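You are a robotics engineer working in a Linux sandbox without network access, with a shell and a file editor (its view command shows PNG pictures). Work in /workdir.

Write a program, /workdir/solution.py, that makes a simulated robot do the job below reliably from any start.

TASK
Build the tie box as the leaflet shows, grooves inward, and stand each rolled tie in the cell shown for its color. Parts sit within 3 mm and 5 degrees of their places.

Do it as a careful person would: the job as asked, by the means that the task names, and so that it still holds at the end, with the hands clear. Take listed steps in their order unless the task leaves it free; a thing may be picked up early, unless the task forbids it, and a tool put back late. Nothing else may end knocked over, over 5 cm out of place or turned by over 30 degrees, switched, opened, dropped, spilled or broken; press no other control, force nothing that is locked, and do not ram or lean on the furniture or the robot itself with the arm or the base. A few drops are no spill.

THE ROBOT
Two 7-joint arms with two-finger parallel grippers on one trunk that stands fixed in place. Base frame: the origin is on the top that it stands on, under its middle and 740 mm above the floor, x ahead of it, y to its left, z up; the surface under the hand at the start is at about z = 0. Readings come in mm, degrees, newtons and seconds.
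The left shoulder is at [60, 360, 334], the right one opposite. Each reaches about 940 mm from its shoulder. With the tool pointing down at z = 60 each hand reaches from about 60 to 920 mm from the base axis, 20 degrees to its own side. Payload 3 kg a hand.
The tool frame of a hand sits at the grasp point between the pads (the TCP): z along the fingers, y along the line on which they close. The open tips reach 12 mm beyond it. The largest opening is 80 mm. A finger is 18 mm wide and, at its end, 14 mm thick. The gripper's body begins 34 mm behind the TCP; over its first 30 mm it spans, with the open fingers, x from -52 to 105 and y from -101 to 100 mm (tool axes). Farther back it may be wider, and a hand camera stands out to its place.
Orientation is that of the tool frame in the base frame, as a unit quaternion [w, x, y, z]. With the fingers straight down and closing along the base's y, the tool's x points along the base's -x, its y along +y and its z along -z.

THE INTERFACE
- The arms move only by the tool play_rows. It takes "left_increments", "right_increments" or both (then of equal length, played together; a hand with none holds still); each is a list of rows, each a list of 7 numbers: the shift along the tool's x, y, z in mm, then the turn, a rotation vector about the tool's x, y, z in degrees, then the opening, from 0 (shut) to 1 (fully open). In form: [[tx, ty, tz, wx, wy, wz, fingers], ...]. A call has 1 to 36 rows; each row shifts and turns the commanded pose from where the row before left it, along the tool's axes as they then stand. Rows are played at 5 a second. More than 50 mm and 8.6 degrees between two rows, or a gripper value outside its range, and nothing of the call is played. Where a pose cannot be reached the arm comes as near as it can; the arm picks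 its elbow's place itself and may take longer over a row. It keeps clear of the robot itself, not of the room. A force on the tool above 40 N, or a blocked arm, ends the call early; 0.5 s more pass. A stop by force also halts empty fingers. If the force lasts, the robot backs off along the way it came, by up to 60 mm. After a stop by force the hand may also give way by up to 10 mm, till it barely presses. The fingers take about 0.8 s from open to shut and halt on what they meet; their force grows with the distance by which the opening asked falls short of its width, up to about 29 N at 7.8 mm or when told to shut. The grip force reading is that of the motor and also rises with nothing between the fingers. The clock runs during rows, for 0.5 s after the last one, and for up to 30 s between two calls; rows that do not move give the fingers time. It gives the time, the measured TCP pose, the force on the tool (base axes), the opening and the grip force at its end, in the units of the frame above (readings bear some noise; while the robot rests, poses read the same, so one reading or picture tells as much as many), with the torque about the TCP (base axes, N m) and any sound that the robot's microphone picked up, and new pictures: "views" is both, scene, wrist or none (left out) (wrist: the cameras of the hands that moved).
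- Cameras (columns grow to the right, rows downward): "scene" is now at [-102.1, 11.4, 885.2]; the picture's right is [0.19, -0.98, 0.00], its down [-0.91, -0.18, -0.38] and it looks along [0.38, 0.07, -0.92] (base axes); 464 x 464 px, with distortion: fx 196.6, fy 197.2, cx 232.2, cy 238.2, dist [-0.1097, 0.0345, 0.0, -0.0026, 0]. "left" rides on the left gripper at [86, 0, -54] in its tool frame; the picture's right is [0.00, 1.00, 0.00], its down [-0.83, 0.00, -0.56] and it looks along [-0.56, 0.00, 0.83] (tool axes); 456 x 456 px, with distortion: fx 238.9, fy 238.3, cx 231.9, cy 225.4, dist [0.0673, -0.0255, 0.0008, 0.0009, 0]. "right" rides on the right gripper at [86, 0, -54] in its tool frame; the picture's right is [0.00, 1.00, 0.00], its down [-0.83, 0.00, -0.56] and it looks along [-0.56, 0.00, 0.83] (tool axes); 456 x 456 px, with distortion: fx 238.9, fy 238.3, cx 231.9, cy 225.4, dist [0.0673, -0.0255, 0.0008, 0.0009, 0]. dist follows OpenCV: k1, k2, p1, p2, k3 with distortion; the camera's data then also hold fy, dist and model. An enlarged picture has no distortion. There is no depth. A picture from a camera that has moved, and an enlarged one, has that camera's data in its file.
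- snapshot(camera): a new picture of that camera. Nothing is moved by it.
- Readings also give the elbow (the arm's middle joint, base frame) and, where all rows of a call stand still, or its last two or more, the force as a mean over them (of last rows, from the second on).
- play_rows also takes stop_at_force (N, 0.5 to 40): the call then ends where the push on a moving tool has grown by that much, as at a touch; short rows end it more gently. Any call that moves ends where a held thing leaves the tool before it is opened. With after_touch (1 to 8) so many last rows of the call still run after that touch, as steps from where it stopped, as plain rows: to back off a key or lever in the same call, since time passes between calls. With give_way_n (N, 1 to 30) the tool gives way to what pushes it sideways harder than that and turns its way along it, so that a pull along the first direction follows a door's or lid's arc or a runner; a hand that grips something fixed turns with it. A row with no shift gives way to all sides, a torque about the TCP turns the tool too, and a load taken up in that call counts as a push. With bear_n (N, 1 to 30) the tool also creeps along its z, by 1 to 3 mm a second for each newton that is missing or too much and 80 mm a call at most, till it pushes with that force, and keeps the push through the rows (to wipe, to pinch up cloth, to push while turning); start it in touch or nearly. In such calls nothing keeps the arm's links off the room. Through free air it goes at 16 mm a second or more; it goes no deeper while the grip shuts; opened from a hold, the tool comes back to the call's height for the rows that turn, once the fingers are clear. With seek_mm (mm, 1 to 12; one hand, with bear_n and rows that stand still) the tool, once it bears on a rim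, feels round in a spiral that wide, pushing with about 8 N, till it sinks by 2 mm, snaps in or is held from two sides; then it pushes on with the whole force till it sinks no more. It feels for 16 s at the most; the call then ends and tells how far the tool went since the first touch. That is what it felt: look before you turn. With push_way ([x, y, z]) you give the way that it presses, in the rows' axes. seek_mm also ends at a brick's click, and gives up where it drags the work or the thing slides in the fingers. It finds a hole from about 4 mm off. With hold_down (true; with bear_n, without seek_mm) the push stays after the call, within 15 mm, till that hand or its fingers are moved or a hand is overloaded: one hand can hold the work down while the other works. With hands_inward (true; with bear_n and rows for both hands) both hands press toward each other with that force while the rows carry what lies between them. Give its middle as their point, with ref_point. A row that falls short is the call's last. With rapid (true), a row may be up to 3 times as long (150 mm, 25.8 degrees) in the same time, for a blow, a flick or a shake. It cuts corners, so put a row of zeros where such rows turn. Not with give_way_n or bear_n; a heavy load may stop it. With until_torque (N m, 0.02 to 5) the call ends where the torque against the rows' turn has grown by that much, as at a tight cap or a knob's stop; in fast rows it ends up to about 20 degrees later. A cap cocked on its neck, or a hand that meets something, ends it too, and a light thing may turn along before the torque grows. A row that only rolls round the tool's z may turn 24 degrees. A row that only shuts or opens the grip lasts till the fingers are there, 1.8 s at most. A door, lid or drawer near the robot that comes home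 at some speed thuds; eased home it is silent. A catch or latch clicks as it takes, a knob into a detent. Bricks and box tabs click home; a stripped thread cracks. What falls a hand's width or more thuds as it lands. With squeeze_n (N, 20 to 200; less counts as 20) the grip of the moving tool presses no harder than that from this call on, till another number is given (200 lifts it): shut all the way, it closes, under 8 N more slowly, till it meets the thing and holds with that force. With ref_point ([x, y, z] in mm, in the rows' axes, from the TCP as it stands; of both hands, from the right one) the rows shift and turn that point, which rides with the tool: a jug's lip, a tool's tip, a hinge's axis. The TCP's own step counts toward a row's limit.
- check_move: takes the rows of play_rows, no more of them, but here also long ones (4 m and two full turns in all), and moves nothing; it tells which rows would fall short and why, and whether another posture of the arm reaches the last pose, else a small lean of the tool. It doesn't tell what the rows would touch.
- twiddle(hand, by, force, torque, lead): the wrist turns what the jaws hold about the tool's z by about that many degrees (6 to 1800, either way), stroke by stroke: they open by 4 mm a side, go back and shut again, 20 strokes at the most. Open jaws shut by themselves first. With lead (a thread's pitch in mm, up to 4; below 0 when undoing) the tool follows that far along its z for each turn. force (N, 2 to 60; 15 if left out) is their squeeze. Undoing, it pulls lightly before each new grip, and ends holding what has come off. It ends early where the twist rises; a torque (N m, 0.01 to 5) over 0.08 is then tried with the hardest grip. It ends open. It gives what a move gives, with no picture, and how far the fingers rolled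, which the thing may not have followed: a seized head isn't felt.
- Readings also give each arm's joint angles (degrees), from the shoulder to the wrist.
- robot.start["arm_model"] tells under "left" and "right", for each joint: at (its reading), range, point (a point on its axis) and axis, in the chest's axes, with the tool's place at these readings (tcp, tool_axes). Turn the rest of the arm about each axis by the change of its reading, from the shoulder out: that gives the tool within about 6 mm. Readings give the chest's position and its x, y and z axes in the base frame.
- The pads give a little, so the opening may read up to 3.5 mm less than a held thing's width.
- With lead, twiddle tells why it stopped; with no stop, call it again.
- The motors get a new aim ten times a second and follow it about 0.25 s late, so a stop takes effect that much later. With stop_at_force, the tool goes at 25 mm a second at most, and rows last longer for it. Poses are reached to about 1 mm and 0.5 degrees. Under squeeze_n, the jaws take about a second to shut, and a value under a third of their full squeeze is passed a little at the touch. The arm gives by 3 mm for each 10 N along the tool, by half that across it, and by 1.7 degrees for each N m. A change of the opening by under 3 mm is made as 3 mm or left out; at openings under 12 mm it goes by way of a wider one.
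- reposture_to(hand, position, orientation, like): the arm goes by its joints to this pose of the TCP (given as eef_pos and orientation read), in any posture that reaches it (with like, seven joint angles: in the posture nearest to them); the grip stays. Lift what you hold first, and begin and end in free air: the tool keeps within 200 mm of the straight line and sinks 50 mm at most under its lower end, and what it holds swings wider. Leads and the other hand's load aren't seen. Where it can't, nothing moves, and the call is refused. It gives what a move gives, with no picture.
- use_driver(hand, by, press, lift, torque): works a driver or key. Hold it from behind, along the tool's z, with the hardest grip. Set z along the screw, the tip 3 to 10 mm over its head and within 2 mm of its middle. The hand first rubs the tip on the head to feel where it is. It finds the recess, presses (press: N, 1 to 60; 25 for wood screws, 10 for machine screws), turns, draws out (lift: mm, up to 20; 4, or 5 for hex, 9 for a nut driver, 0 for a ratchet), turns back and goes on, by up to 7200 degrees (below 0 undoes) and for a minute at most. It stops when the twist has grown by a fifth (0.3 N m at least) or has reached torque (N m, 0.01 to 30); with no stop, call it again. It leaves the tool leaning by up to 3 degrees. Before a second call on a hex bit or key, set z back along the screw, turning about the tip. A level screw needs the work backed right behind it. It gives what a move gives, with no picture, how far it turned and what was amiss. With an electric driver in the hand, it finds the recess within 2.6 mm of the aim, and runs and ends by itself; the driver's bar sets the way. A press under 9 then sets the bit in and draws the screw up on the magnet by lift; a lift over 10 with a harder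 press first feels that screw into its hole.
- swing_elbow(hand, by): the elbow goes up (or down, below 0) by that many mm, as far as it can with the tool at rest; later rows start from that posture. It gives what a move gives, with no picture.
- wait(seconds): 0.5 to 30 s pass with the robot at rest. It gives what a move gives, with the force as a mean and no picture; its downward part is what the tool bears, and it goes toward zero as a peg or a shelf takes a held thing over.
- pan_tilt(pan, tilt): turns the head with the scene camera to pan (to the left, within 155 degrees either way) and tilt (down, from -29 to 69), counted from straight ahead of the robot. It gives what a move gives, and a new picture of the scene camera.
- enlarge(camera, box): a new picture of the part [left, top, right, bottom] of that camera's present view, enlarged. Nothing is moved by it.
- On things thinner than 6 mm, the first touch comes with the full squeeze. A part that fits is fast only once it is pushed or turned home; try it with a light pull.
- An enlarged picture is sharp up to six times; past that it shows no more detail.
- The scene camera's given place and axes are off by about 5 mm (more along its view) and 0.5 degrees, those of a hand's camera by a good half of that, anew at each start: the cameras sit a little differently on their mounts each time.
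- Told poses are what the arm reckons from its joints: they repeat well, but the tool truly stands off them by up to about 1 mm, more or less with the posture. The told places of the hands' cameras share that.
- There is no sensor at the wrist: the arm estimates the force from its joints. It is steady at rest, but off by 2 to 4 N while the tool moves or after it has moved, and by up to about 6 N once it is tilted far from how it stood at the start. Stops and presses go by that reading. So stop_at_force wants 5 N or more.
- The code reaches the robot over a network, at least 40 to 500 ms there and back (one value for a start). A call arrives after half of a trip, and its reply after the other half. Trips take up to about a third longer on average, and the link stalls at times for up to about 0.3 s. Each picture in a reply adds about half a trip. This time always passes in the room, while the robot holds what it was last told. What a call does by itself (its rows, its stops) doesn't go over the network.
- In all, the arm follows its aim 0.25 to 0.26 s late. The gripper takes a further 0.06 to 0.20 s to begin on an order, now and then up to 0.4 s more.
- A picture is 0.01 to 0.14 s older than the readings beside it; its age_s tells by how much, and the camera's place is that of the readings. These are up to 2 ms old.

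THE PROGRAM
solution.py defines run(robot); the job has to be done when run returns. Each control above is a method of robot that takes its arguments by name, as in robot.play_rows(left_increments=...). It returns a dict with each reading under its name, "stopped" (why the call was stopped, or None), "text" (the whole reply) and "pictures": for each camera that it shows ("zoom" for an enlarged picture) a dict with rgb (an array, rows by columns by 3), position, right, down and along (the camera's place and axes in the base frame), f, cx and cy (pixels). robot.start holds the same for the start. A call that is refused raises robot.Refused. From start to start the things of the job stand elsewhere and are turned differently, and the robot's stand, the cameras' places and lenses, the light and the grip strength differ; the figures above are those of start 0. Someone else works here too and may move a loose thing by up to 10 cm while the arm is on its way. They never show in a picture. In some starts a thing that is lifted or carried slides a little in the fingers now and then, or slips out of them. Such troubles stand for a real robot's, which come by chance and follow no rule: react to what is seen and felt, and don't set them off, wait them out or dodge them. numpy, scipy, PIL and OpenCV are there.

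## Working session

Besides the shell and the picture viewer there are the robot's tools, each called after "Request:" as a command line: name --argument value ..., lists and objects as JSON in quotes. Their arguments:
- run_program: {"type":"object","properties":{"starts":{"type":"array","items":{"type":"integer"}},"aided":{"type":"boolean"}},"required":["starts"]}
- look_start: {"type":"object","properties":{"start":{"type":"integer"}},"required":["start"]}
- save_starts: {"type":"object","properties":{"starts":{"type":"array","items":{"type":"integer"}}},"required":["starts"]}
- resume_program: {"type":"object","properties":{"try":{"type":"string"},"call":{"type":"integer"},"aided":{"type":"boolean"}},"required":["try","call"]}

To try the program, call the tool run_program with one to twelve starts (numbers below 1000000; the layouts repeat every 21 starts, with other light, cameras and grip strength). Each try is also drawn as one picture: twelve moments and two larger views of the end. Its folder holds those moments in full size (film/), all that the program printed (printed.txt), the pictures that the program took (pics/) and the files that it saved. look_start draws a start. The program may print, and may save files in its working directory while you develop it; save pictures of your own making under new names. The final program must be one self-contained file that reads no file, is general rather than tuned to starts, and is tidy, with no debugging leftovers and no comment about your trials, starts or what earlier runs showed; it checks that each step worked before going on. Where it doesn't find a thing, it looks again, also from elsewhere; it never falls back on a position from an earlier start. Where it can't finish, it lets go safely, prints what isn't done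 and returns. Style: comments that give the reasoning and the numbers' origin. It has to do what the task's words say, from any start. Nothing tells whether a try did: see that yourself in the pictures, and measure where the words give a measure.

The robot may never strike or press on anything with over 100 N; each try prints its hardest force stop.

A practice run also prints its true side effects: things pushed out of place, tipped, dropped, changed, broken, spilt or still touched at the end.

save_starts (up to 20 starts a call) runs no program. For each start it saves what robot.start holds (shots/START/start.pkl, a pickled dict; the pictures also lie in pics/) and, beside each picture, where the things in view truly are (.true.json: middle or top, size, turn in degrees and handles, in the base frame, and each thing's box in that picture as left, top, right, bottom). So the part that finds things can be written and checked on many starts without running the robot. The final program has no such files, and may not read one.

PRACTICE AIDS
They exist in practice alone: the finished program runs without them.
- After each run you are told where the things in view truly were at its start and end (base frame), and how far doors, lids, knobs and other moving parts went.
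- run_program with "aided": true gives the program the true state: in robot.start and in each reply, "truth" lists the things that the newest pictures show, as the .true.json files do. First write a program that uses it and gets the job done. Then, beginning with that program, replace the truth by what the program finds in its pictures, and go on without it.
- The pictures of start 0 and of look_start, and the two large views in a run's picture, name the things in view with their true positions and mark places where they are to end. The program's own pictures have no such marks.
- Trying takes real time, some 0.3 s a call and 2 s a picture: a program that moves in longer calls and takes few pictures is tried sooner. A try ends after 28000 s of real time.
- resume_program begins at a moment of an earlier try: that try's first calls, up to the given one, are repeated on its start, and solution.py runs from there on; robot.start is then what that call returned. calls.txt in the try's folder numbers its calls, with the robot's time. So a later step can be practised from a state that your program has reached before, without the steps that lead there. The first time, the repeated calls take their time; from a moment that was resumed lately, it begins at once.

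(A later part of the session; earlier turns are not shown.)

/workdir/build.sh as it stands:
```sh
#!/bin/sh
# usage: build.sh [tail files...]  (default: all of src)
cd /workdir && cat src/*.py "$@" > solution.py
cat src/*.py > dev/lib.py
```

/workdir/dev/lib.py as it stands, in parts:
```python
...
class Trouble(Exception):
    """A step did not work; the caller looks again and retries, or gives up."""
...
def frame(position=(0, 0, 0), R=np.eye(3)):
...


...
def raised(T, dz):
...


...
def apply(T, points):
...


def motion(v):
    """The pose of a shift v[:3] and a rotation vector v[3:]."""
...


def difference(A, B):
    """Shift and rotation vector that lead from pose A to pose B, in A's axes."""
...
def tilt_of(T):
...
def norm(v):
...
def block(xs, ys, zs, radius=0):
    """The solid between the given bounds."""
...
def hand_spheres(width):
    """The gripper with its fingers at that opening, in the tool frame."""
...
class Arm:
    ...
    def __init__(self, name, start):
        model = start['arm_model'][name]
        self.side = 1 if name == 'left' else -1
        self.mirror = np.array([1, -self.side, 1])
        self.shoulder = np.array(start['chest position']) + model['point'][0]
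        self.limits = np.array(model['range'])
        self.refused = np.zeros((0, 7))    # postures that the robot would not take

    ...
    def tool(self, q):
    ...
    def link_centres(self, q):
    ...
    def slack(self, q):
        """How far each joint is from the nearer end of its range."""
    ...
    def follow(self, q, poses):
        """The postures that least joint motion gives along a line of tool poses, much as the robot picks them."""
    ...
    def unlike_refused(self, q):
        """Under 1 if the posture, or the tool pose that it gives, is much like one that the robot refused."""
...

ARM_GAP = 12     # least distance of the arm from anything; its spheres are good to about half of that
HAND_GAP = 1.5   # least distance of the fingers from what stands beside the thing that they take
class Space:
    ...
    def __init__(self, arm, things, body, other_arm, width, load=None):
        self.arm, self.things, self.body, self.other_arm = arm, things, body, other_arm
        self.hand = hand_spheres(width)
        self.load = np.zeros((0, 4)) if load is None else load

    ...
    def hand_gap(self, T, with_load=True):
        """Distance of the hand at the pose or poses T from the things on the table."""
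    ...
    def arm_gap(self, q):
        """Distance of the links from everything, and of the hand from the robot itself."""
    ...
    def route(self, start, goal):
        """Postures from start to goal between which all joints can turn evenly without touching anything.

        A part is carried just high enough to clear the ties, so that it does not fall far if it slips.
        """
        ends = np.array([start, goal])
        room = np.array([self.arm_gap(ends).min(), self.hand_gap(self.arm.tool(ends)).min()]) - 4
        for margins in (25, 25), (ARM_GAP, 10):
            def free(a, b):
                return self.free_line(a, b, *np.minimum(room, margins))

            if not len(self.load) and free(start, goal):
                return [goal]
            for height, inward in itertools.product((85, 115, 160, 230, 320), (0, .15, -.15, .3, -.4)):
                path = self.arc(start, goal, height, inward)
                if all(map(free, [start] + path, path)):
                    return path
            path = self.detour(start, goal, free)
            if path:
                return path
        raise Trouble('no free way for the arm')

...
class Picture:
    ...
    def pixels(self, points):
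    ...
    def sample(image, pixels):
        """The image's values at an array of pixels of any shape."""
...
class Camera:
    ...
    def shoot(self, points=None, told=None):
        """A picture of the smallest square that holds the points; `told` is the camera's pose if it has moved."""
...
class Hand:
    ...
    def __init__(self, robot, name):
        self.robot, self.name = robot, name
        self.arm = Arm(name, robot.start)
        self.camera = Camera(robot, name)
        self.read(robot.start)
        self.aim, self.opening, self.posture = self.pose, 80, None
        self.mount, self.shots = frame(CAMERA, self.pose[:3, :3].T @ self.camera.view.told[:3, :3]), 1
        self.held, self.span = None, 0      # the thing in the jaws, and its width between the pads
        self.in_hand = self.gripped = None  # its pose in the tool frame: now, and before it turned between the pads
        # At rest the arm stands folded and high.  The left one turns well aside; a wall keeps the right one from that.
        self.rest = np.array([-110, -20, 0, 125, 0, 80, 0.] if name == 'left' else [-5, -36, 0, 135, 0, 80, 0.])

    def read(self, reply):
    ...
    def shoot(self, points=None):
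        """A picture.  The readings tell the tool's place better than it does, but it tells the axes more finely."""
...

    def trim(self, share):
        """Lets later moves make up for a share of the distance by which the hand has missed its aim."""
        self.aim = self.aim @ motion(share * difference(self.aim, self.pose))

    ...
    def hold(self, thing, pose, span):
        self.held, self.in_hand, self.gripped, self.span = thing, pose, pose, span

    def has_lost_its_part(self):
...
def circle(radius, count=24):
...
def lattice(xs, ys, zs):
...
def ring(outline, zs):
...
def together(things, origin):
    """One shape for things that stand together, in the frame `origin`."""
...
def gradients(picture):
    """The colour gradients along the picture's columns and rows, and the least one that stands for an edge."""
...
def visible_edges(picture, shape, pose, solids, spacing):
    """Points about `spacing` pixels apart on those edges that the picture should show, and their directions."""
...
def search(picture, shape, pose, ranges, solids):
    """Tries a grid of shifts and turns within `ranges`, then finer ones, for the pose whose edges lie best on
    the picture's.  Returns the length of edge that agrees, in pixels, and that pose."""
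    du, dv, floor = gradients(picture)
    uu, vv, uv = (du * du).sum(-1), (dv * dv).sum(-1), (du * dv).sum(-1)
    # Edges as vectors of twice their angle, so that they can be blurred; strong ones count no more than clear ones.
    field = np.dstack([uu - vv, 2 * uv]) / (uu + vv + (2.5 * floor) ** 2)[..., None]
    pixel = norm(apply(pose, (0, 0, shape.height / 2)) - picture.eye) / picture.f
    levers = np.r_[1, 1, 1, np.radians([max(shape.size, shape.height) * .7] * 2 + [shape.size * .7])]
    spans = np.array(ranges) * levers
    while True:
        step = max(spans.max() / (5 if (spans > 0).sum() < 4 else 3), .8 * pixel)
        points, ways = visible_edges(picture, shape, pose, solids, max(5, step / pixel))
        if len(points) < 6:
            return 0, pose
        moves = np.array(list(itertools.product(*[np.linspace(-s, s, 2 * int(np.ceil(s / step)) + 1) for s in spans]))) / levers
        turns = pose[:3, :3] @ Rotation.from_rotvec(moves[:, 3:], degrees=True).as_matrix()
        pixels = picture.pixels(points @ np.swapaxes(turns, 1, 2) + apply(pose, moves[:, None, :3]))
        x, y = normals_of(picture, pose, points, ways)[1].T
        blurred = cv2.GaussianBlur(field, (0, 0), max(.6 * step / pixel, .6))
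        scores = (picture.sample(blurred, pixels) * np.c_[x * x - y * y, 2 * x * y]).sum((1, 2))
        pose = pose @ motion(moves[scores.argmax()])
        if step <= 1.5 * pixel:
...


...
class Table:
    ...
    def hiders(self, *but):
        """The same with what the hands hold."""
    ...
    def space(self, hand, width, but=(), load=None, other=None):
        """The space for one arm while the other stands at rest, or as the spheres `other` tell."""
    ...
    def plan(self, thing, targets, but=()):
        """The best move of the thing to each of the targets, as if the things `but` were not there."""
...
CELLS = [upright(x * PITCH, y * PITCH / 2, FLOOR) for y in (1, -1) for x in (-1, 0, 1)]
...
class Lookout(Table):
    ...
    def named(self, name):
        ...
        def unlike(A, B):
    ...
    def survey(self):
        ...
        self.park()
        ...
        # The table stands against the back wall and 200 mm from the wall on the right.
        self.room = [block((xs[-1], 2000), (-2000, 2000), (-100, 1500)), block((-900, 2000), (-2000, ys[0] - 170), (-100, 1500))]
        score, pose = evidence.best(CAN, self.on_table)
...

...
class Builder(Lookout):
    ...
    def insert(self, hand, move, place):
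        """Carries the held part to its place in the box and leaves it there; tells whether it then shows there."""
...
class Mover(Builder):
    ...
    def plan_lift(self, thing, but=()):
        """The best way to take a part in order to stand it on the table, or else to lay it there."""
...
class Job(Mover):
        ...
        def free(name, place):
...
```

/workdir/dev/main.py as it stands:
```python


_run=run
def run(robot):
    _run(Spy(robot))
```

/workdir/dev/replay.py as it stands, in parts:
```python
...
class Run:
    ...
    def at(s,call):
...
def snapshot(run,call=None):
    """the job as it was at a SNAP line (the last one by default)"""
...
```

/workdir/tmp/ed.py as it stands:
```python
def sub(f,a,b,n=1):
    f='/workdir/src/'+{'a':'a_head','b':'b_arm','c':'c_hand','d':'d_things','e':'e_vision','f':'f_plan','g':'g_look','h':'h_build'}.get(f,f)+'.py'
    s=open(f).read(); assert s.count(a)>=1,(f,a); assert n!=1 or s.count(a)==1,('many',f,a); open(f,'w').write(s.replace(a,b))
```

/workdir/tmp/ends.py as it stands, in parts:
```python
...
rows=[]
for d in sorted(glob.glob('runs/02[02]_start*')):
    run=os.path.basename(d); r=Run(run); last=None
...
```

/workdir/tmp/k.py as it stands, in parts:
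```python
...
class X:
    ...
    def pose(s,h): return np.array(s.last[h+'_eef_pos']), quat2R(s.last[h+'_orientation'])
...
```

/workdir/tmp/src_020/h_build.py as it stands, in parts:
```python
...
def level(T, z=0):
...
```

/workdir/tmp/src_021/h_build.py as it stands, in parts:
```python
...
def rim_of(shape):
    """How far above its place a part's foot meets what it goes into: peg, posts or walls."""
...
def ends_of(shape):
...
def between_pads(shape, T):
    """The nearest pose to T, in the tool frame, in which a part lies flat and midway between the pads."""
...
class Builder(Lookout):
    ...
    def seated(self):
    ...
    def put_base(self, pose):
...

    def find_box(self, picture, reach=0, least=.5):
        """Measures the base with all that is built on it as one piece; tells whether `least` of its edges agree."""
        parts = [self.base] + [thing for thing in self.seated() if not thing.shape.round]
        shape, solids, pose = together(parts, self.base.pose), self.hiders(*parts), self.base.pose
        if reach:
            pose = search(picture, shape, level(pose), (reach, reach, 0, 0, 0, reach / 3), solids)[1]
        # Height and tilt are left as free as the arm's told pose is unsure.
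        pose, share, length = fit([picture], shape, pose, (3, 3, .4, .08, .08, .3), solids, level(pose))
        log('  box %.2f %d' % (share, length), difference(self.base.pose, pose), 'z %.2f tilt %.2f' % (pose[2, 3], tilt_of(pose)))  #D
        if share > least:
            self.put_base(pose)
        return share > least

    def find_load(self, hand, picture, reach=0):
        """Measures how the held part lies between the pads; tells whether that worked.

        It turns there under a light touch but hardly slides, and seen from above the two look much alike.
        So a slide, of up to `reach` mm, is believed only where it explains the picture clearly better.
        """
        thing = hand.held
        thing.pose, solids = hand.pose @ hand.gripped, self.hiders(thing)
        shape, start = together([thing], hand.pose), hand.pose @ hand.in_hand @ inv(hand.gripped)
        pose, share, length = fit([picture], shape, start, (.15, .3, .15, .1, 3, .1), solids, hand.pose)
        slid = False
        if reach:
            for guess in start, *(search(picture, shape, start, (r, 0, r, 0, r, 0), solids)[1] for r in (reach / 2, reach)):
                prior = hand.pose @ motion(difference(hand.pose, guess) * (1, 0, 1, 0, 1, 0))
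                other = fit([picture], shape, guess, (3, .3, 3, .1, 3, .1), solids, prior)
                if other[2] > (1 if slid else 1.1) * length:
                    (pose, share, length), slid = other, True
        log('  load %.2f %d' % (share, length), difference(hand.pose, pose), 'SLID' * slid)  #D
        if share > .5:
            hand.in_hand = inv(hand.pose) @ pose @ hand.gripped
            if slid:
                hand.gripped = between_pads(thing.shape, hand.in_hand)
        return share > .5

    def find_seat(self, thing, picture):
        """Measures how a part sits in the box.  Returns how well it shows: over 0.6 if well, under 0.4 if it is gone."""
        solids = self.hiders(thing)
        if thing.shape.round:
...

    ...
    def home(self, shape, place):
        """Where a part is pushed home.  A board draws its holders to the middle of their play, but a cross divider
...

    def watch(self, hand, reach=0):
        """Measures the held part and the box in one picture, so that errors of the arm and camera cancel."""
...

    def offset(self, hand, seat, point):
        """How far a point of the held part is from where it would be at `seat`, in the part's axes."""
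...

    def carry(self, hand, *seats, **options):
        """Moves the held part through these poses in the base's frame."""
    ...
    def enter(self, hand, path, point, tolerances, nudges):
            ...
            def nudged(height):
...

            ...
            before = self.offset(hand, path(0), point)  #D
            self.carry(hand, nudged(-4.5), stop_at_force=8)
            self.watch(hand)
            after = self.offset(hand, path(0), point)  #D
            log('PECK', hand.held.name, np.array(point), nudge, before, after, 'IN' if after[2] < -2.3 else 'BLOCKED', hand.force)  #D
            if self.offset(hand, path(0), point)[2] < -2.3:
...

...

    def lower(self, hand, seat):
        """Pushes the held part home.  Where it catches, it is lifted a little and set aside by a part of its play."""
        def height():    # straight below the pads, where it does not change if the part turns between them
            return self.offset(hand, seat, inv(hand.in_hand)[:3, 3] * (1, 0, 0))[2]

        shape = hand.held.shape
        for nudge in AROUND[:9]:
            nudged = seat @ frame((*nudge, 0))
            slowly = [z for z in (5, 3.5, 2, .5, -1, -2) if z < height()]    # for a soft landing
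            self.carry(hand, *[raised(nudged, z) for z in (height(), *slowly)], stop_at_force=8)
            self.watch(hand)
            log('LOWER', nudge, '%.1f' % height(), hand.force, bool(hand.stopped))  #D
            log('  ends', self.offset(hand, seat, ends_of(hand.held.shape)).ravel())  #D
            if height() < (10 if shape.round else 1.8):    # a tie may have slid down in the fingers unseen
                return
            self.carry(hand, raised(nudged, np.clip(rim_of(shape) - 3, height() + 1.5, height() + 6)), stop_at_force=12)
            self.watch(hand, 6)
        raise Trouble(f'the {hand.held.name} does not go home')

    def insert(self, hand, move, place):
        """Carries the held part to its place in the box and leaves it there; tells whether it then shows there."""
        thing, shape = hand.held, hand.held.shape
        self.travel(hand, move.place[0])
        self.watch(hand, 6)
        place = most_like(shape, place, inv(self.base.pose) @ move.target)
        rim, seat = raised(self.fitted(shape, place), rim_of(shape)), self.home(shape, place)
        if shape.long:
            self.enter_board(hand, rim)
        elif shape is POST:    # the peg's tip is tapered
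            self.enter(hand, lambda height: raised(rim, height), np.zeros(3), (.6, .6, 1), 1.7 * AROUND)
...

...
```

View /workdir/tmp/m.png

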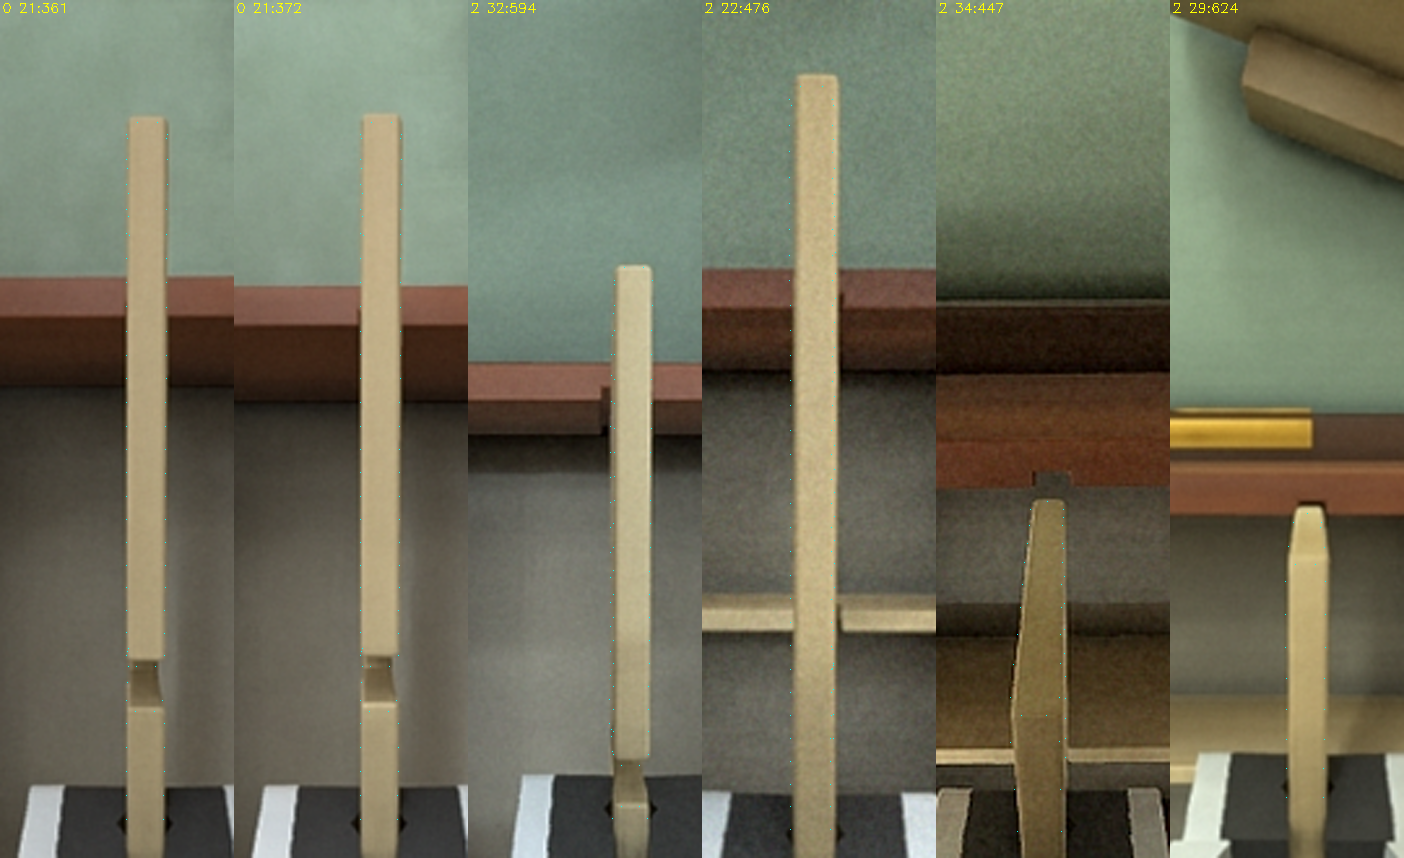

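```bash
cd /workdir && cat > tmp/ends3.py <<'E'
import sys,time,os; sys.path.insert(0,'dev')
from replay import *
out=[]
for d in sorted(glob.glob('runs/02[02]_start*')):
    run=os.path.basename(d); r=Run(run); last=None
    for call,st in r.st.items():
        hs=[h for h,n in zip(st['hands'],('left','right')) if n==st['hand'] and h[3] in BOARDS]
        if not hs or 'gripped' not in st: last=None; continue
        if last is None:
            j,h,p=r.at(call); sh=h.held.shape; T=h.pose@h.gripped
            pts,ways=visible_edges(p,sh,T,[],1.5); k=np.abs(ways[:,1])>.9; pts,ways=pts[k],ways[k]
            k=np.abs(pts[:,1])<sh.half[1]*.75; pts,ways=pts[k],ways[k]
            du,dv,floor=gradients(p); xs=np.arange(-6,6.01,.1); res=[]
            way=np.sign(apply(inv(T),p.eye)[0])
            for key in sorted({(round(a*way),round(c)) for a,b,c in pts},reverse=True):
                k=(np.round(pts[:,0]*way)==key[0])&(np.round(pts[:,2])==key[1])
                if k.sum()<3: continue
                px=p.pixels(apply(T,pts[k]+xs[:,None,None]*(way,0,0)))
                g=norm(p.sample(dv,px).mean(1))/p.sample(floor,px).mean(1)
                g=np.sqrt(g)*np.exp(-(xs/5)**2)
                res.append('%d/%d:%.1f(%.0f)'%(*key,xs[g.argmax()],g.max()**2))
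            print(run[2:].replace('_start',' '),call,h.held.name[0]+h.held.name.split()[1][0],'%.0f'%np.degrees(np.arcsin(h.gripped[0,2])),'%.0f'%(sh.half[0]-way*inv(h.gripped)[0,3]),*res[:4])
        last=call
E
OMP_NUM_THREADS=1 python tmp/ends3.py > tmp/o.txt; wc -l tmp/o.txt; grep -E '^2 ' tmp/o.txt | cut -c3-
```

```text
121 tmp/o.txt
22 223 lw 10 72 102/50:0.2(11) 102/0:-0.1(12) 38/50:-0.6(14) 32/50:-0.2(7)
22 260 lw 30 100 102/50:0.2(2) 38/50:0.6(4) 32/50:-0.2(7)
22 306 sw 0 86 66/50:0.2(5) 3/50:-0.2(5) -3/50:0.4(5)
22 348 sw 10 44 66/50:0.3(6) 66/0:0.5(13) 3/50:-0.8(11) -3/50:-0.9(6)
22 384 ld 30 99 106/46:0.3(6) 38/46:0.5(12) 32/46:0.6(6)
22 429 cd 30 100 71/46:0.7(4)
22 476 cd 30 100 71/46:1.3(5)
26 227 lw 0 86 102/50:-0.1(4) 38/50:-0.0(4) 32/50:-0.2(4)
26 276 lw -0 86 102/50:1.2(10) 102/0:0.3(21) 38/50:-0.2(9) 32/50:-0.3(3)
26 326 sw -0 86 66/50:-0.6(3) 3/50:-0.8(3) -3/50:-0.5(2)
26 370 sw 0 86 66/50:0.1(8) 66/0:-0.7(8) 3/50:-0.2(7) -3/50:0.4(5)
26 405 ld 0 86 106/46:0.7(25) 106/0:0.8(26) 38/46:0.1(1) 32/46:-0.4(7)
26 454 cd 0 44 71/46:-0.8(2) 71/0:0.2(7)
26 499 cd 0 87 71/46:-0.2(18) 71/0:-0.4(25)
27 232 lw 20 86 102/50:-0.5(13) 38/50:-0.7(4) 32/50:-0.4(5)
27 272 lw 30 100 102/50:-0.4(9) 38/50:0.2(4) 32/50:-0.2(6)
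27 357 sw 20 57 66/50:3.0(6) 66/0:0.8(16) 3/50:-0.5(8) -3/50:-0.4(6)
27 403 sw 20 58 66/50:0.2(3) 66/0:2.4(6) 3/50:0.5(10) -3/50:0.3(3)
27 445 ld 30 100 106/46:0.3(23) 38/46:0.7(13) 32/46:0.6(10)
27 487 cd 30 44 71/46:2.0(11) 71/0:0.6(18)
27 530 cd 30 100 71/46:0.1(6)
29 240 lw -0 86 102/50:0.4(8) 102/0:0.6(7) 38/50:0.4(7) 32/50:-0.1(1)
29 288 lw -10 72 102/50:0.6(1) 102/0:0.1(5) 38/50:0.3(13) 32/50:-0.8(12)
29 324 sw 10 86 66/50:-0.2(7) 3/50:-0.1(7) -3/50:-0.0(3)
29 355 sw 30 44 66/50:0.1(4) 66/0:0.5(5) 3/50:0.1(4)
29 398 ld 20 86 106/46:0.4(12) 38/46:1.5(9) 32/46:1.4(5)
29 497 ld 0 86 106/46:0.3(17) 106/0:0.3(20) 38/46:0.7(2) 32/46:-0.3(5)
29 542 cd 30 44 71/46:0.8(17) 71/0:0.7(18)
29 624 cd 20 44 71/46:1.2(2) 71/0:1.5(26)
31 225 lw 10 86 102/50:-0.1(8) 38/50:-0.3(8) 32/50:0.1(7)
31 258 lw 30 99 102/50:0.2(13) 38/50:1.0(4) 32/50:0.2(10)
31 295 sw 10 72 66/50:1.9(13) 66/0:1.0(28) 3/50:-0.3(11) -3/50:0.1(7)
31 339 sw 10 86 66/50:-0.1(7) 3/50:0.1(17) -3/50:0.2(10)
31 371 ld 30 86 106/46:0.2(9) 38/46:1.0(9) 32/46:0.7(9)
31 405 cd 30 43 71/46:1.9(21) 71/0:0.5(39)
31 484 cd 0 86 71/46:0.4(17)
31 525 cd 30 44 71/46:2.2(11) 71/0:1.2(17)
31 611 cd 0 86 71/46:-0.0(12)
32 270 lw 20 86 102/50:1.3(5) 38/50:0.5(5) 32/50:0.6(6)
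32 411 lw 0 85 102/50:0.4(5) 102/0:0.6(10) 38/50:-0.4(5) 32/50:-0.0(2)
32 454 lw 20 72 102/50:0.2(18) 38/50:0.4(10)
32 496 sw 30 44 66/50:2.2(7) 66/0:1.2(17) 3/50:-0.3(5)
32 550 sw 30 100 66/50:-0.0(5) 3/50:-0.1(8) -3/50:-0.3(5)
32 594 ld 30 86 106/46:0.2(10) 38/46:0.7(8) 32/46:0.7(7)
34 211 lw 30 100 102/50:0.2(5) 38/50:-0.0(6) 32/50:-0.0(4)
34 261 lw 10 73 102/50:-0.5(3) 102/0:0.8(3) 38/50:-0.2(10) 32/50:0.4(9)
34 317 sw -0 86 66/50:-0.3(5) 3/50:-0.4(5) -3/50:0.3(4)
34 367 sw 10 87 66/50:0.3(7) 3/50:0.1(5) -3/50:0.2(2)
34 405 ld 30 86 106/46:0.5(27) 38/46:1.2(7) 32/46:-0.1(6)
34 445 cd -0 44 71/46:-0.1(2) 71/0:0.6(3)
34 562 cd -0 86 71/46:2.2(2) 71/0:0.2(15)
34 603 cd 0 44 71/46:-0.2(3) 71/0:0.2(12)
35 224 lw 10 86 102/50:-0.6(9) 38/50:-0.6(7) 32/50:0.1(9)
35 258 lw 30 86 102/50:-0.7(10) 38/50:0.2(4) 32/50:-0.0(9)
35 292 sw 10 72 66/50:1.8(8) 66/0:0.8(16) 3/50:-0.6(11) -3/50:-0.7(5)
35 340 sw 20 58 66/50:1.9(7) 66/0:0.6(13) 3/50:0.4(9) -3/50:0.5(2)
35 407 ld 30 86 106/46:-0.3(14) 38/46:1.0(10) 32/46:0.9(10)
35 450 cd 30 44 71/46:1.5(13) 71/0:0.6(19)
35 566 cd 0 85 71/46:-0.0(11) 71/0:-0.2(12)
35 603 cd 30 100 71/46:0.6(6)
```

```bash
cd /workdir && grep -n -m4 -B3 -A1 'short by' runs/022_start32/log.txt | cut -c1-420; grep -n ' rep l' runs/022_start32/log.txt | tail -3; grep -c . runs/022_start32/calls.txt; tail -3 runs/022_start32/calls.txt | cut -c1-300; sed -n '/^#350 /,/^#368 /p' runs/022_start32/log.txt | cut -c1-130
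```

```text
571-  load 0.49 340 [ 2.29 -0.06  2.9   0.03  8.67  0.03] SLID
572-  load 0.80 724 [-0.12  0.1  -0.41  0.11 12.84 -0.08] SLID
573-  box 0.93 1576 [-0.05 -0.06  0.01 -0.09  0.08 -0.08] z -0.26 tilt 0.19
574:#368 t449 rows l 9 [304.3 131.1 103.8] F [ 0.2 -0.5  2.4] w 9.0 left hand out of reach, approached as far as the arm can: row 2 (row 2: joint 7 at its end (1 is at the shoulder); short by 1.0 mm and 5.0 degrees) left joints allow a turn about the tool's z of: [320.0, 0.0] 
575-TROUBLE Traceback (most recent call last):
--
1134-<run_path>.Trouble: the long divider does not go home
1135-
1136-SNAP 650 free_hands
1137:#653 t788 rows l 4 [308.2 202.9  98.8] F [ 0.5  0.9 -0.2] w 5.0 left hand out of reach, approached as far as the arm can: row 1 (row 1: the arm would meet the robot's body; short by 13.0 mm and 0.0 degrees) left joints allow a turn about the tool's z of: [190.0, 0.0] 
1138:#654 t788 rows l 3 [308.2 202.8  98.7] F [ 0.6  1.  -0.2] w 5.0 left hand out of reach, approached as far as the arm can: row 1 (row 1: the arm would meet the robot's body; short by 20.0 mm and 0.0 degrees) left joints allow a turn about the tool's z of: [190.0, 0.0] 
1139-TROUBLE Traceback (most recent call last):
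--
1155-<run_path>.Trouble: the left arm cannot go there
1156-
1157-SNAP 654 free_hands
1158:#657 t792 rows l 4 [308.2 202.8  98.7] F [ 0.5  1.  -0.2] w 5.0 left hand out of reach, approached as far as the arm can: row 1 (row 1: the arm would meet the robot's body; short by 17.0 mm and 0.0 degrees) left joints allow a turn about the tool's z of: [190.0, 0.0] 
1159-#658 t793 rows l 3 [308.2 202.8  98.7] F [ 0.5  1.  -0.2] w 5.0 left hand out of reach, approached as far as the arm can: row 1 (row 1: the arm would meet the robot's body; short by 20.0 mm and 0.0 degrees) left joints allow a turn about the tool's z of: [190.0, 0.0] 
986:#590 t732 rep l [344. 312. 161.] [  3. -10.   5. 156.   3.  62.   2.] OFF 2.7 
987:#591 t733 rep l [306. 204. 159.] [ 13. -10.  14. 156.  14.  62.  10.] OFF 4.5 
988:#592 t734 rep l [306. 204. 130.] [ 13.  -4.  14. 156.  13.  57.  11.] OFF 6.7 
677
675 810.4 s play_rows
676 811.6 s play_rows
677 812.4 s play_rows
#350 pic left [0, 0, 456, 456]
  load 0.85 700 [-0.03  0.35  0.03 -0.03 -2.63  0.03] 
  box 0.93 1568 [ 0.35  0.44  0.31  0.   -0.04  0.01] z 0.23 tilt 0.06
  hover [ 0.31 -0.12 -1.94]
#351 t435 rows l 4 [305.9 130.8 120.9] F [ 1.  -1.5 -0.5] w 9.0 left joints allow a turn about the tool's z of: [220.0, -100.0] 
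  hover [0.08 0.41 0.13]
#352 t436 rows l 4 [306.2 130.8 121. ] F [ 2.  -1.   0.5] w 9.0 left joints allow a turn about the tool's z of: [220.0, -100.0] 
#353 pic left [0, 0, 456, 456]
  load 0.85 692 [-0.03  0.35  0.03 -0.03 -2.68  0.03] 
  box 0.95 1580 [-0.32 -0.05 -0.39 -0.    0.03  0.03] z -0.16 tilt 0.06
  hover [0.48 0.43 0.69]
#354 t438 rows l 4 [305.7 130.8 121.1] F [ 1.9  0.5 -0.4] w 9.0 left joints allow a turn about the tool's z of: [220.0, -100.0] 
#355 pic left [0, 0, 456, 456]
  load 0.87 700 [-0.04  0.33  0.02 -0.05 -2.8   0.06] 
  box 0.95 1584 [ 0.12 -0.03 -0.   -0.02 -0.01 -0.04] z -0.16 tilt 0.08
  hover [0.33 0.27 0.1 ]
#356 t439 rows l 4 [305.6 130.7 120.8] F [ 2.  -0.7 -0.6] w 9.0 left joints allow a turn about the tool's z of: [220.0, -100.0] 
#357 pic left [0, 0, 456, 456]
  load 0.87 692 [-0.03  0.37  0.02 -0.05 -2.7   0.02] 
  box 0.94 1556 [0.07 0.04 0.13 0.01 0.02 0.01] z -0.03 tilt 0.07
#358 t440 rows l 1 [303.9 130.5 117.1] F [ 2.1 -0.5 -0.2] w 9.0 left joints allow a turn about the tool's z of: [220.0, -100.0] 
#359 pic left [0, 0, 456, 456]
  load 0.87 700 [-0.04  0.35  0.02 -0.03 -2.78  0.04] 
  box 0.95 1552 [-0.56 -0.18  0.08  0.01 -0.    0.01] z 0.04 tilt 0.06
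PECK long wall [-102.   -0.   -0.] (0, 0) [-0.08  0.2   2.75] [ 0.41 -0.15 -3.95] IN [ 2.1 -0.5 -0.2]
#360 t443 rows l 9 [303.3 130.1  94.9] F [ 2.1 -0.9  3. ] w 9.0 left joints allow a turn about the tool's z of: [220.0, -100.0] ST
#361 pic left [0, 0, 456, 456]
  load 0.52 376 [-0.   -0.02  0.    0.02  1.69  0.06] 
  box 0.93 992 [ 0.09 -0.02 -0.19  0.01  0.01  0.11] z -0.14 tilt 0.05
LOWER [0. 0.] 33.6 [ 2.1 -0.9  3. ] True
  ends [-2.96 -0.82 40.94 -3.7  -1.03 23.63]
#362 t444 rows l 1 [302.2 130.8 101.9] F [ 1.  -1.1  1.1] w 9.0 left joints allow a turn about the tool's z of: [220.0, -90.0] 
#363 pic left [0, 0, 456, 456]
  load 0.86 676 [ 0.79  0.07 -1.29  0.06 14.09 -0.02] SLID
  box 0.86 1028 [ 0.26 -0.25 -0.01  0.    0.01 -0.04] z -0.15 tilt 0.05
#364 t446 rows l 9 [304.  130.9  94.4] F [ 1.  -0.8  1.1] w 9.0 left joints allow a turn about the tool's z of: [230.0, -90.0] STO
#365 pic left [0, 0, 456, 456]
  load 0.42 252 [-0.   -0.02 -0.01  0.02  1.15 -0.15] 
  load 0.93 752 [ 0.33  0.12  1.33 -0.01 18.32 -0.1 ] SLID
  box 0.98 1528 [-0.07  0.07 -0.12 -0.06 -0.1  -0.11] z -0.27 tilt 0.12
LOWER [0.7 0. ] 35.3 [ 1.  -0.8  1.1] True
  ends [ -8.76   0.04  62.67 -19.15   0.36  -1.59]
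#366 t447 rows l 3 [303.5 130.6 101.7] F [2.3 0.4 2.8] w 9.0 left joints allow a turn about the tool's z of: [290.0, -30.0] 
#367 pic left [0, 0, 456, 456]
  load 0.49 340 [ 2.29 -0.06  2.9   0.03  8.67  0.03] SLID
  load 0.80 724 [-0.12  0.1  -0.41  0.11 12.84 -0.08] SLID
  box 0.93 1576 [-0.05 -0.06  0.01 -0.09  0.08 -0.08] z -0.26 tilt 0.19
#368 t449 rows l 9 [304.3 131.1 103.8] F [ 0.2 -0.5  2.4] w 9.0 left hand out of reach, approached as far as the arm can: row 2 (r
```

```bash
cd /workdir && cp -r src tmp/src_022 && cat > tmp/e1.py <<'E'
import sys; sys.path.insert(0,'tmp')
from ed import sub
# search: finer steps where few directions are searched
sub('e',"step = max(spans.max() / (5 if (spans > 0).sum() < 4 else 3), .8 * pixel)","step = max(spans.max() / (80, 18, 5, 3)[(spans > 0).sum() - 1], .8 * pixel)")
# hand: seek
sub('c',"""    def trim(self, share):""",'''    def feel_down(self):
        """Bears down and feels round in a small spiral till the held part sinks, then pushes it on."""
        self.read(self.robot.play_rows(**{self.name + '_increments': [[0] * 6 + [self.opening / 80]] * 3},
                                       bear_n=7, seek_mm=2, push_way=(-self.pose[2, :3]).tolist()))
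        self.aim = self.pose

    def trim(self, share):''')
s=open('src/h_build.py').read()
a=s.index("    def find_box("); b=s.index("    def find_seat(")
s=s[:a]+'''    def find_box(self, picture, reach=0, least=.5):
        """Measures the base with all that is built on it as one piece; tells whether `least` of its edges agree.

        The box has many edges side by side, so a move of up to `reach` mm is believed only if it fits clearly better.
        """
        parts = [self.base] + [thing for thing in self.seated() if not thing.shape.round]
        shape, solids, guesses = together(parts, self.base.pose), self.hiders(*parts), [self.base.pose]
        if reach:
            guesses.append(search(picture, shape, level(self.base.pose), (reach, reach, 0, 0, 0, reach / 3), solids)[1])
        # Height and tilt are left as free as the arm's told pose is unsure.
        fits = [fit([picture], shape, guess, (3, 3, .4, .08, .08, .3), solids, level(guess)) for guess in guesses]
        pose, share, length = fits[-1] if fits[-1][2] > 1.1 * fits[0][2] else fits[0]
        log('  box %.2f %d' % (share, length), difference(self.base.pose, pose), 'z %.2f tilt %.2f' % (pose[2, 3], tilt_of(pose)))  #D
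        if share > least:
            self.put_base(pose)
        return share > least

    def find_load(self, hand, picture, reach=0):
        """Measures how the held part lies between the pads; tells whether that worked.

        It turns there under a light touch but hardly slides, and seen from above the two look much alike.
        So a slide, of up to `reach` mm, is believed only where it explains the picture clearly better.
        """
        thing = hand.held
        thing.pose, solids = hand.pose @ hand.gripped, self.hiders(thing)
        shape, start = together([thing], hand.pose), hand.pose @ hand.in_hand @ inv(hand.gripped)
        if thing.shape.long and hand.span == thing.shape.thickness:
            pose, share, length, slid = self.measure_on_edge(hand, picture, shape, start, reach, solids)
        else:
            (pose, share, length), slid = fit([picture], shape, start, (.15, .3, .15, .1, 3, .1), solids, hand.pose), False
            for guess in [start] * bool(reach) + [search(picture, shape, start, (r, 0, r, 0, r, 0), solids)[1] for r in (reach / 2, reach) if r]:
                prior = hand.pose @ motion(difference(hand.pose, guess) * (1, 0, 1, 0, 1, 0))
                other = fit([picture], shape, guess, (3, .3, 3, .1, 3, .1), solids, prior)
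                if other[2] > (1 if slid else 1.1) * length:
                    (pose, share, length), slid = other, True
        log('  load %.2f %d' % (share, length), difference(hand.pose, pose), 'SLID' * slid)  #D
        if share > .5:
            hand.in_hand = inv(hand.pose) @ pose @ hand.gripped
            if slid:
                hand.gripped = between_pads(thing.shape, hand.in_hand)
        return share > .5

    def measure_on_edge(self, hand, picture, shape, pose, reach, solids):
        """The same for a board, of which the camera sees little but the top edge.

        Only that edge's width tells how far off it is, and only enlargements show the width truly enough.
        """
        board, T = hand.held.shape, hand.pose @ hand.in_hand
        way = np.sign(apply(inv(T), picture.eye)[0])
        spots = way * (board.half[0] - 3), inv(hand.in_hand)[0, 3] + 25 * way    # the near end, and beside the fingers
        close = [self.shoot(hand, apply(T, lattice((x - 15, x + 15), [0], [board.height]))) for x in spots[:1 + bool(reach)]]
        pose = search(close[0], shape, pose, (0, .8, 0, 0, 8, 0), solids)[1]
        pose = search(close[0], board, hand.pose @ inv(hand.pose) @ pose @ hand.gripped, (2 + reach / 2, 0, 0, 0, 0, 0), solids)[1] @ inv(hand.gripped)
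        slide = 3 if reach else .3
        pose, share, length = fit(close + [picture], shape, pose, (slide, .3, slide, .1, 3, .1), solids, hand.pose)
        log('  free', difference(hand.pose, pose))  #D
        slid = norm(difference(hand.pose, pose)[[0, 2]]) > 2
        if reach and not slid:
            pose, share, length = fit(close + [picture], shape, pose, (.3, .3, .3, .1, 3, .1), solids, hand.pose)
        return pose, share, length, slid

'''+s[b:]
s=s.replace("hand.pose @ inv(hand.pose) @ pose @ hand.gripped, (2","pose @ hand.gripped, (2")
a=s.index("    def watch("); b=s.index("    def offset(")
s=s[:a]+'''    def watch_load(self, hand, reach=0):
        """Measures the held part anew, and returns the picture of the whole view."""
        if hand.has_lost_its_part():
            raise Trouble(f'the {hand.held.name} has slipped out')
        picture = self.shoot(hand)
        # A tie has no sharp outline, and with 7 mm of room to each side its pose at the grip is good enough.
        if not (hand.held.shape.round or self.find_load(hand, picture, reach) or self.find_load(hand, picture, 12)):
            raise Trouble(f'lost sight of the {hand.held.name}')
        if norm(difference(hand.taken, hand.in_hand)[3:]) > 14:    # the hand would have to lean too far to make up for it
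            raise Trouble(f'the {hand.held.name} has turned in the fingers')
        return picture

    def watch(self, hand, reach=0):
        """Measures the held part and the box in one picture, so that errors of the arm and camera cancel."""
        picture = self.watch_load(hand, reach)
        if not (self.find_box(picture, reach) or self.find_box(picture, 10)):
            raise Trouble('lost sight of the box')

'''+s[b:]
a=s.index("    def lower("); b=s.index("    def insert(")
s=s[:a]+'''    def lower(self, hand, seat):
        """Pushes the held part home.  Where it catches, as a cross divider does at its slot, the hand feels for the way."""
        def height():    # straight below the pads, where it does not change if the part turns between them
            return self.offset(hand, seat, inv(hand.in_hand)[:3, 3] * (1, 0, 0))[2]

        shape = hand.held.shape
        for attempt in range(4):
            slowly = [z for z in (5, 3.5, 2, 1, 0, -1, -2) if z < height()]    # for a soft landing
            self.carry(hand, *[raised(seat, z) for z in (height(), *slowly)], stop_at_force=8)
            log('LOWER', '%.1f' % height(), hand.force, bool(hand.stopped))  #D
            if height() < (10 if shape.round else 1.2 + attempt):    # a tie may have slid down in the fingers unseen
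                return
            self.watch_load(hand)
            log('  ends', self.offset(hand, seat, ends_of(hand.held.shape)).ravel())  #D
            ends = self.offset(hand, seat, ends_of(shape))[:, 2]
            if ends.max() > rim_of(shape) - 3 or np.ptp(ends) > 14:    # one end has stayed on the rim
                break
            hand.feel_down()
            log('SEEK', '%.1f' % height(), hand.force, hand.stopped)  #D
            self.watch_load(hand)
            log('  ends', self.offset(hand, seat, ends_of(hand.held.shape)).ravel())  #D
            if height() < 1.2 + attempt:
                return
            # It goes on from where it has found its way, and is lifted a little so that it comes level again.
            seat = seat @ frame(self.offset(hand, seat, np.zeros(3)) * (1, 1, 0) / 2)
            self.carry(hand, raised(seat, height() + 3), stop_at_force=12)
        raise Trouble(f'the {hand.held.name} does not go home')

'''+s[b:]
s=s.replace("self.carry(hand, nudged(-4.5), stop_at_force=8)","self.carry(hand, nudged(-5.5), stop_at_force=8)").replace("[2] < -2.3","[2] < -2.8")
open('src/h_build.py','w').write(s)
sub('c',"""        self.in_hand = self.gripped = None  # its pose in the tool frame: now, and before it turned between the pads""",
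"""        # Its pose in the tool frame: now, before it turned between the pads, and before it slid there.
        self.in_hand = self.gripped = self.taken = None""")
sub('c',"self.held, self.in_hand, self.gripped, self.span = thing, pose, pose, span","self.held, self.span = thing, span\n        self.in_hand = self.gripped = self.taken = pose")
# mast: no way round its back or close by its head
sub('g',"""block((-900, 2000), (-2000, ys[0] - 170), (-100, 1500))]""","""block((-900, 2000), (-2000, ys[0] - 170), (-100, 1500))] + BEHIND_THE_MAST""")
sub('b',"""ARM_GAP = 12 ""","""# An arm that reached over the camera's head or round the mast's back would not find its way there.
BEHIND_THE_MAST = [block((-190, -50), (-60, 60), (820, 1500)), block((-1000, -110), (-5, 5), (0, 1500))]

ARM_GAP = 12 """)
sub('b',"""        raise Trouble('no free way for the arm')""","""        self.arm.refused = np.vstack([self.arm.refused, goal])
        raise Trouble('no free way for the arm')""")
sub('b',"# postures that the robot would not take","# postures that the robot would not take, or to which no way was found")
E
python tmp/e1.py && grep -n "refused" src/*.py | cut -c1-170
```

```text
src/b_arm.py:57:        self.refused = np.zeros((0, 7))    # postures that the robot would not take, or to which no way was found
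src/b_arm.py:148:    def unlike_refused(self, q):
src/b_arm.py:149:        """Under 1 if the posture, or the tool pose that it gives, is much like one that the robot refused."""
src/b_arm.py:150:        if not len(self.refused):
src/b_arm.py:152:        joints = np.abs(q[..., None, :6] - self.refused[:, :6]).max(-1) / 8
src/b_arm.py:153:        D = self.tool(q)[..., None, :3, :] - self.tool(self.refused)[:, :3]
src/b_arm.py:218:            ARM_GAP + 100 * (self.arm.unlike_refused(q) - 1)], axis=0)
src/b_arm.py:311:        self.arm.refused = np.vstack([self.arm.refused, goal])
src/c_hand.py:137:                self.arm.refused = np.vstack([self.arm.refused, self.q])
src/c_hand.py:166:                    self.arm.refused = np.vstack([self.arm.refused, part])
```

```bash
cd /workdir && cat > tmp/e2.py <<'E'
import sys; sys.path.insert(0,'tmp')
from ed import sub
sub('b','''    def unlike_refused(self, q):
        """Under 1 if the posture, or the tool pose that it gives, is much like one that the robot refused."""
        if not len(self.refused):
            return np.full(q.shape[:-1], 1e3)
        joints = np.abs(q[..., None, :6] - self.refused[:, :6]).max(-1) / 8
        D = self.tool(q)[..., None, :3, :] - self.tool(self.refused)[:, :3]''','''    def unlike(self, q, others):
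        """Under 1 if the posture, or the tool pose that it gives, is much like one of the others."""
        if not len(others):
            return np.full(q.shape[:-1], 1e3)
        joints = np.abs(q[..., None, :6] - others[:, :6]).max(-1) / 8
        D = self.tool(q)[..., None, :3, :] - self.tool(others)[:, :3]''')
sub('b',"self.arm.unlike_refused(q) - 1","self.arm.unlike(q, self.shunned) - 1")
sub('b',"        self.hand = hand_spheres(width)\n        self.load","        self.hand, self.shunned = hand_spheres(width), arm.refused\n        self.load")
sub('b',"        ends = np.array([start, goal])\n","        ends = np.array([start, goal])\n        self.shunned = self.shunned[self.arm.unlike(self.shunned, ends) > 1.3]\n")
E
python tmp/e2.py && ./build.sh dev/log.py dev/main.py && OMP_NUM_THREADS=1 python - <<'E'
import sys,time; sys.path.insert(0,'dev')
from replay import *
j=snapshot('022_start35',798); j.room+=BEHIND_THE_MAST
t=j.named('blue tie')[0]
m=j.plan(t,[j.base.pose@CELLS[4]])[0]
print(m.cost,m.hand and (m.hand.name,m.pick[0],m.pick[1][:3,3],m.place[0]))
m=j.plan_lift(t); print(m.cost,m.hand and (m.hand.name,m.pick[0],m.grip))
h=m.hand; idle=j.other(h); print(np.array(j.space(h,h.width).route(h.rest,m.pick[0])))
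E
```

```text
72.22882570314424 ('left', array([ 45.75,  43.06,  60.34, 114.92, -35.02,  79.45,  22.  ]), array([ -26.5, -114.5,  124. ]), array([ 34.48, -12.18,   4.36, 155.35,   4.87,  66.69,   4.  ]))
34.83073825122136 ('right', array([111.44,   7.78,  32.67, 163.09, -64.04,  76.16,  -8.  ]), array([[-0.37,  0.  , -0.93,  0.93],
       [ 0.  ,  1.  ,  0.  ,  0.  ],
       [ 0.93,  0.  , -0.37, 62.37],
       [ 0.  ,  0.  ,  0.  ,  1.  ]]))
[[ 49.01 -43.81  21.51  84.9  -66.24 110.53   5.81]
 [115.13 -25.04  50.54  77.96 -37.32 152.35   1.8 ]
 [ 97.94  -7.13  49.52 156.41 -42.31 111.96  -4.09]
 [111.44   7.78  32.67 163.09 -64.04  76.16  -8.  ]]
```

```bash
cd /workdir && cat > tmp/e3.py <<'E'
import sys; sys.path.insert(0,'tmp')
from ed import sub
sub('b','''        """Grows a tree of postures from either end till they meet; stepping aside means mostly going up and over."""
        random = np.random.default_rng(0)
        trees = [[[start]], [[goal]]]
''','''        """Grows a tree of postures from either end till they meet; stepping aside means mostly going up and over.

        The first branches lead the tool straight away, since chance hardly finds the way out of a narrow place.
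        """
        random = np.random.default_rng(0)
        trees = [[[start]], [[goal]]]
        for tree, way in itertools.product(trees, np.vstack([(0, 0, 1), ring(circle(1, 8), (0, .7))])):
            branch = tree[0]
            for q in self.arm.follow(branch[0], [frame(way * mm) @ self.arm.tool(branch[0]) for mm in (40, 80, 130, 190)]):
                if not (self.arm.slack(q).min() > 3 and free(branch[-1], q)):
                    break
                branch = branch + [q]
                tree.append(branch)
''')
E
python tmp/e3.py && ./build.sh dev/log.py dev/main.py && OMP_NUM_THREADS=1 python - <<'E'
import sys,time; sys.path.insert(0,'dev')
from replay import *
j=snapshot('022_start35',798); j.room+=BEHIND_THE_MAST
t=j.named('blue tie')[0]
m=j.plan(t,[j.base.pose@CELLS[4]])[0]
h=m.hand; idle=j.other(h); sp=j.space(h,66)
print(h.arm.link_centres(m.pick[0]).round()[5::2].tolist())
t0=time.time(); r=np.array(sp.route(h.rest,m.pick[0])); print(r,h.arm.tool(r)[:,:3,3],time.time()-t0)
E
```

```text
[[96.0, 323.0, 389.0], [155.0, 262.0, 480.0], [224.0, 128.0, 504.0], [168.0, 72.0, 533.0], [114.0, -28.0, 478.0], [-3.0, -51.0, 425.0], [-58.0, -117.0, 357.0], [-27.0, -178.0, 310.0], [-53.0, -214.0, 303.0]]Traceback (most recent call last):
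  File "<stdin>", line 8, in <module>
  File "/workdir/dev/lib.py", line 433, in route
    raise Trouble('no free way for the arm')
lib.Trouble: no free way for the arm
```

```bash
cd /workdir && OMP_NUM_THREADS=1 python - <<'E'
import sys,time; sys.path.insert(0,'dev')
from replay import *
j=snapshot('022_start35',798); j.room+=BEHIND_THE_MAST
t=j.named('blue tie')[0]
m=j.plan(t,[j.base.pose@CELLS[4]])[0]
h=m.hand; idle=j.other(h); sp=j.space(h,66); g=m.pick[0]
for way in np.vstack([(0, 0, 1), ring(circle(1, 8), (0,))]):
    q=h.arm.follow(g,[frame(way*mm)@h.arm.tool(g) for mm in (10,20,40,80,130,190)])
    print(way,sp.arm_gap(q).round(),sp.hand_gap(h.arm.tool(q)).round())
E
```

```text
[0. 0. 1.] [ 20.  19.  16.   6.  -3. -14.] [ 48.  58.  77. 117. 167. 227.]
[1. 0. 0.] [ 10.   1. -16. -45. -60. -32.] [36. 36. 36. 39. 72. 90.]
[0.71 0.71 0.  ] [16. 13.  7.  4. -4.  6.] [37. 37. 38. 54. 77. 79.]
[0. 1. 0.] [ 13.   5. -12. -35. -54. -49.] [ 38.  38.  42.  62.  73. 111.]
[-0.71  0.71  0.  ] [ 14.   7.  -6. -30. -40. -42.] [ 37.  36.  36.  42.  76. 105.]
[-1.  0.  0.] [16. 12.  5.  1. -2.  2.] [ 36.  36.  36.  39.  72. 111.]
[-0.71 -0.71  0.  ] [21. 19. 15. 16. 14.  7.] [ 37.  37.  38.  53.  89. 111.]
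[-0. -1.  0.] [ 15.   9.  -7. -35. -52. -72.] [ 38.  38.  42.  60.  98. 111.]
[ 0.71 -0.71  0.  ] [ 10.   1. -17. -50. -85. -98.] [ 37.  36.  36.  42.  75. 111.]
```

```bash
cd /workdir && OMP_NUM_THREADS=1 python - <<'E'
import sys,time; sys.path.insert(0,'dev')
from replay import *
j=snapshot('022_start35',798); j.room+=BEHIND_THE_MAST
t=j.named('blue tie')[0]
for i in range(6):
    t0=time.time(); m=j.plan(t,[j.base.pose@CELLS[4]])[0]
    if not m.hand: print('none'); break
    h=m.hand; print(m.cost,h.name,m.pick[0],time.time()-t0)
    try: r=np.array(j.space(h,66).route(h.rest,m.pick[0])); print(r); break
    except Trouble as e: print(e,time.time()-t0)
E
```

```text
72.22882570314424 left [ 45.75  43.06  60.34 114.92 -35.02  79.45  22.  ] 2.8697826862335205
no free way for the arm 16.84278964996338
89.76738868426918 right [121.54   4.1   16.26 159.46 130.94 -25.7  -41.  ] 2.8858282566070557
[[ 26.57 -82.7  -11.6  103.63  19.21  93.3  -39.4 ]
 [ 10.17 -65.01  27.53  60.91  20.46  83.06 -52.12]
 [116.06 -28.54  26.32  96.84  96.99  44.32  -1.98]
 [131.94 -10.19  31.15  94.68 116.99  34.11 -19.19]
 [130.68   5.65  24.43 158.42 138.12 -29.52 -30.82]
 [121.54   4.1   16.26 159.46 130.94 -25.7  -41.  ]]
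```

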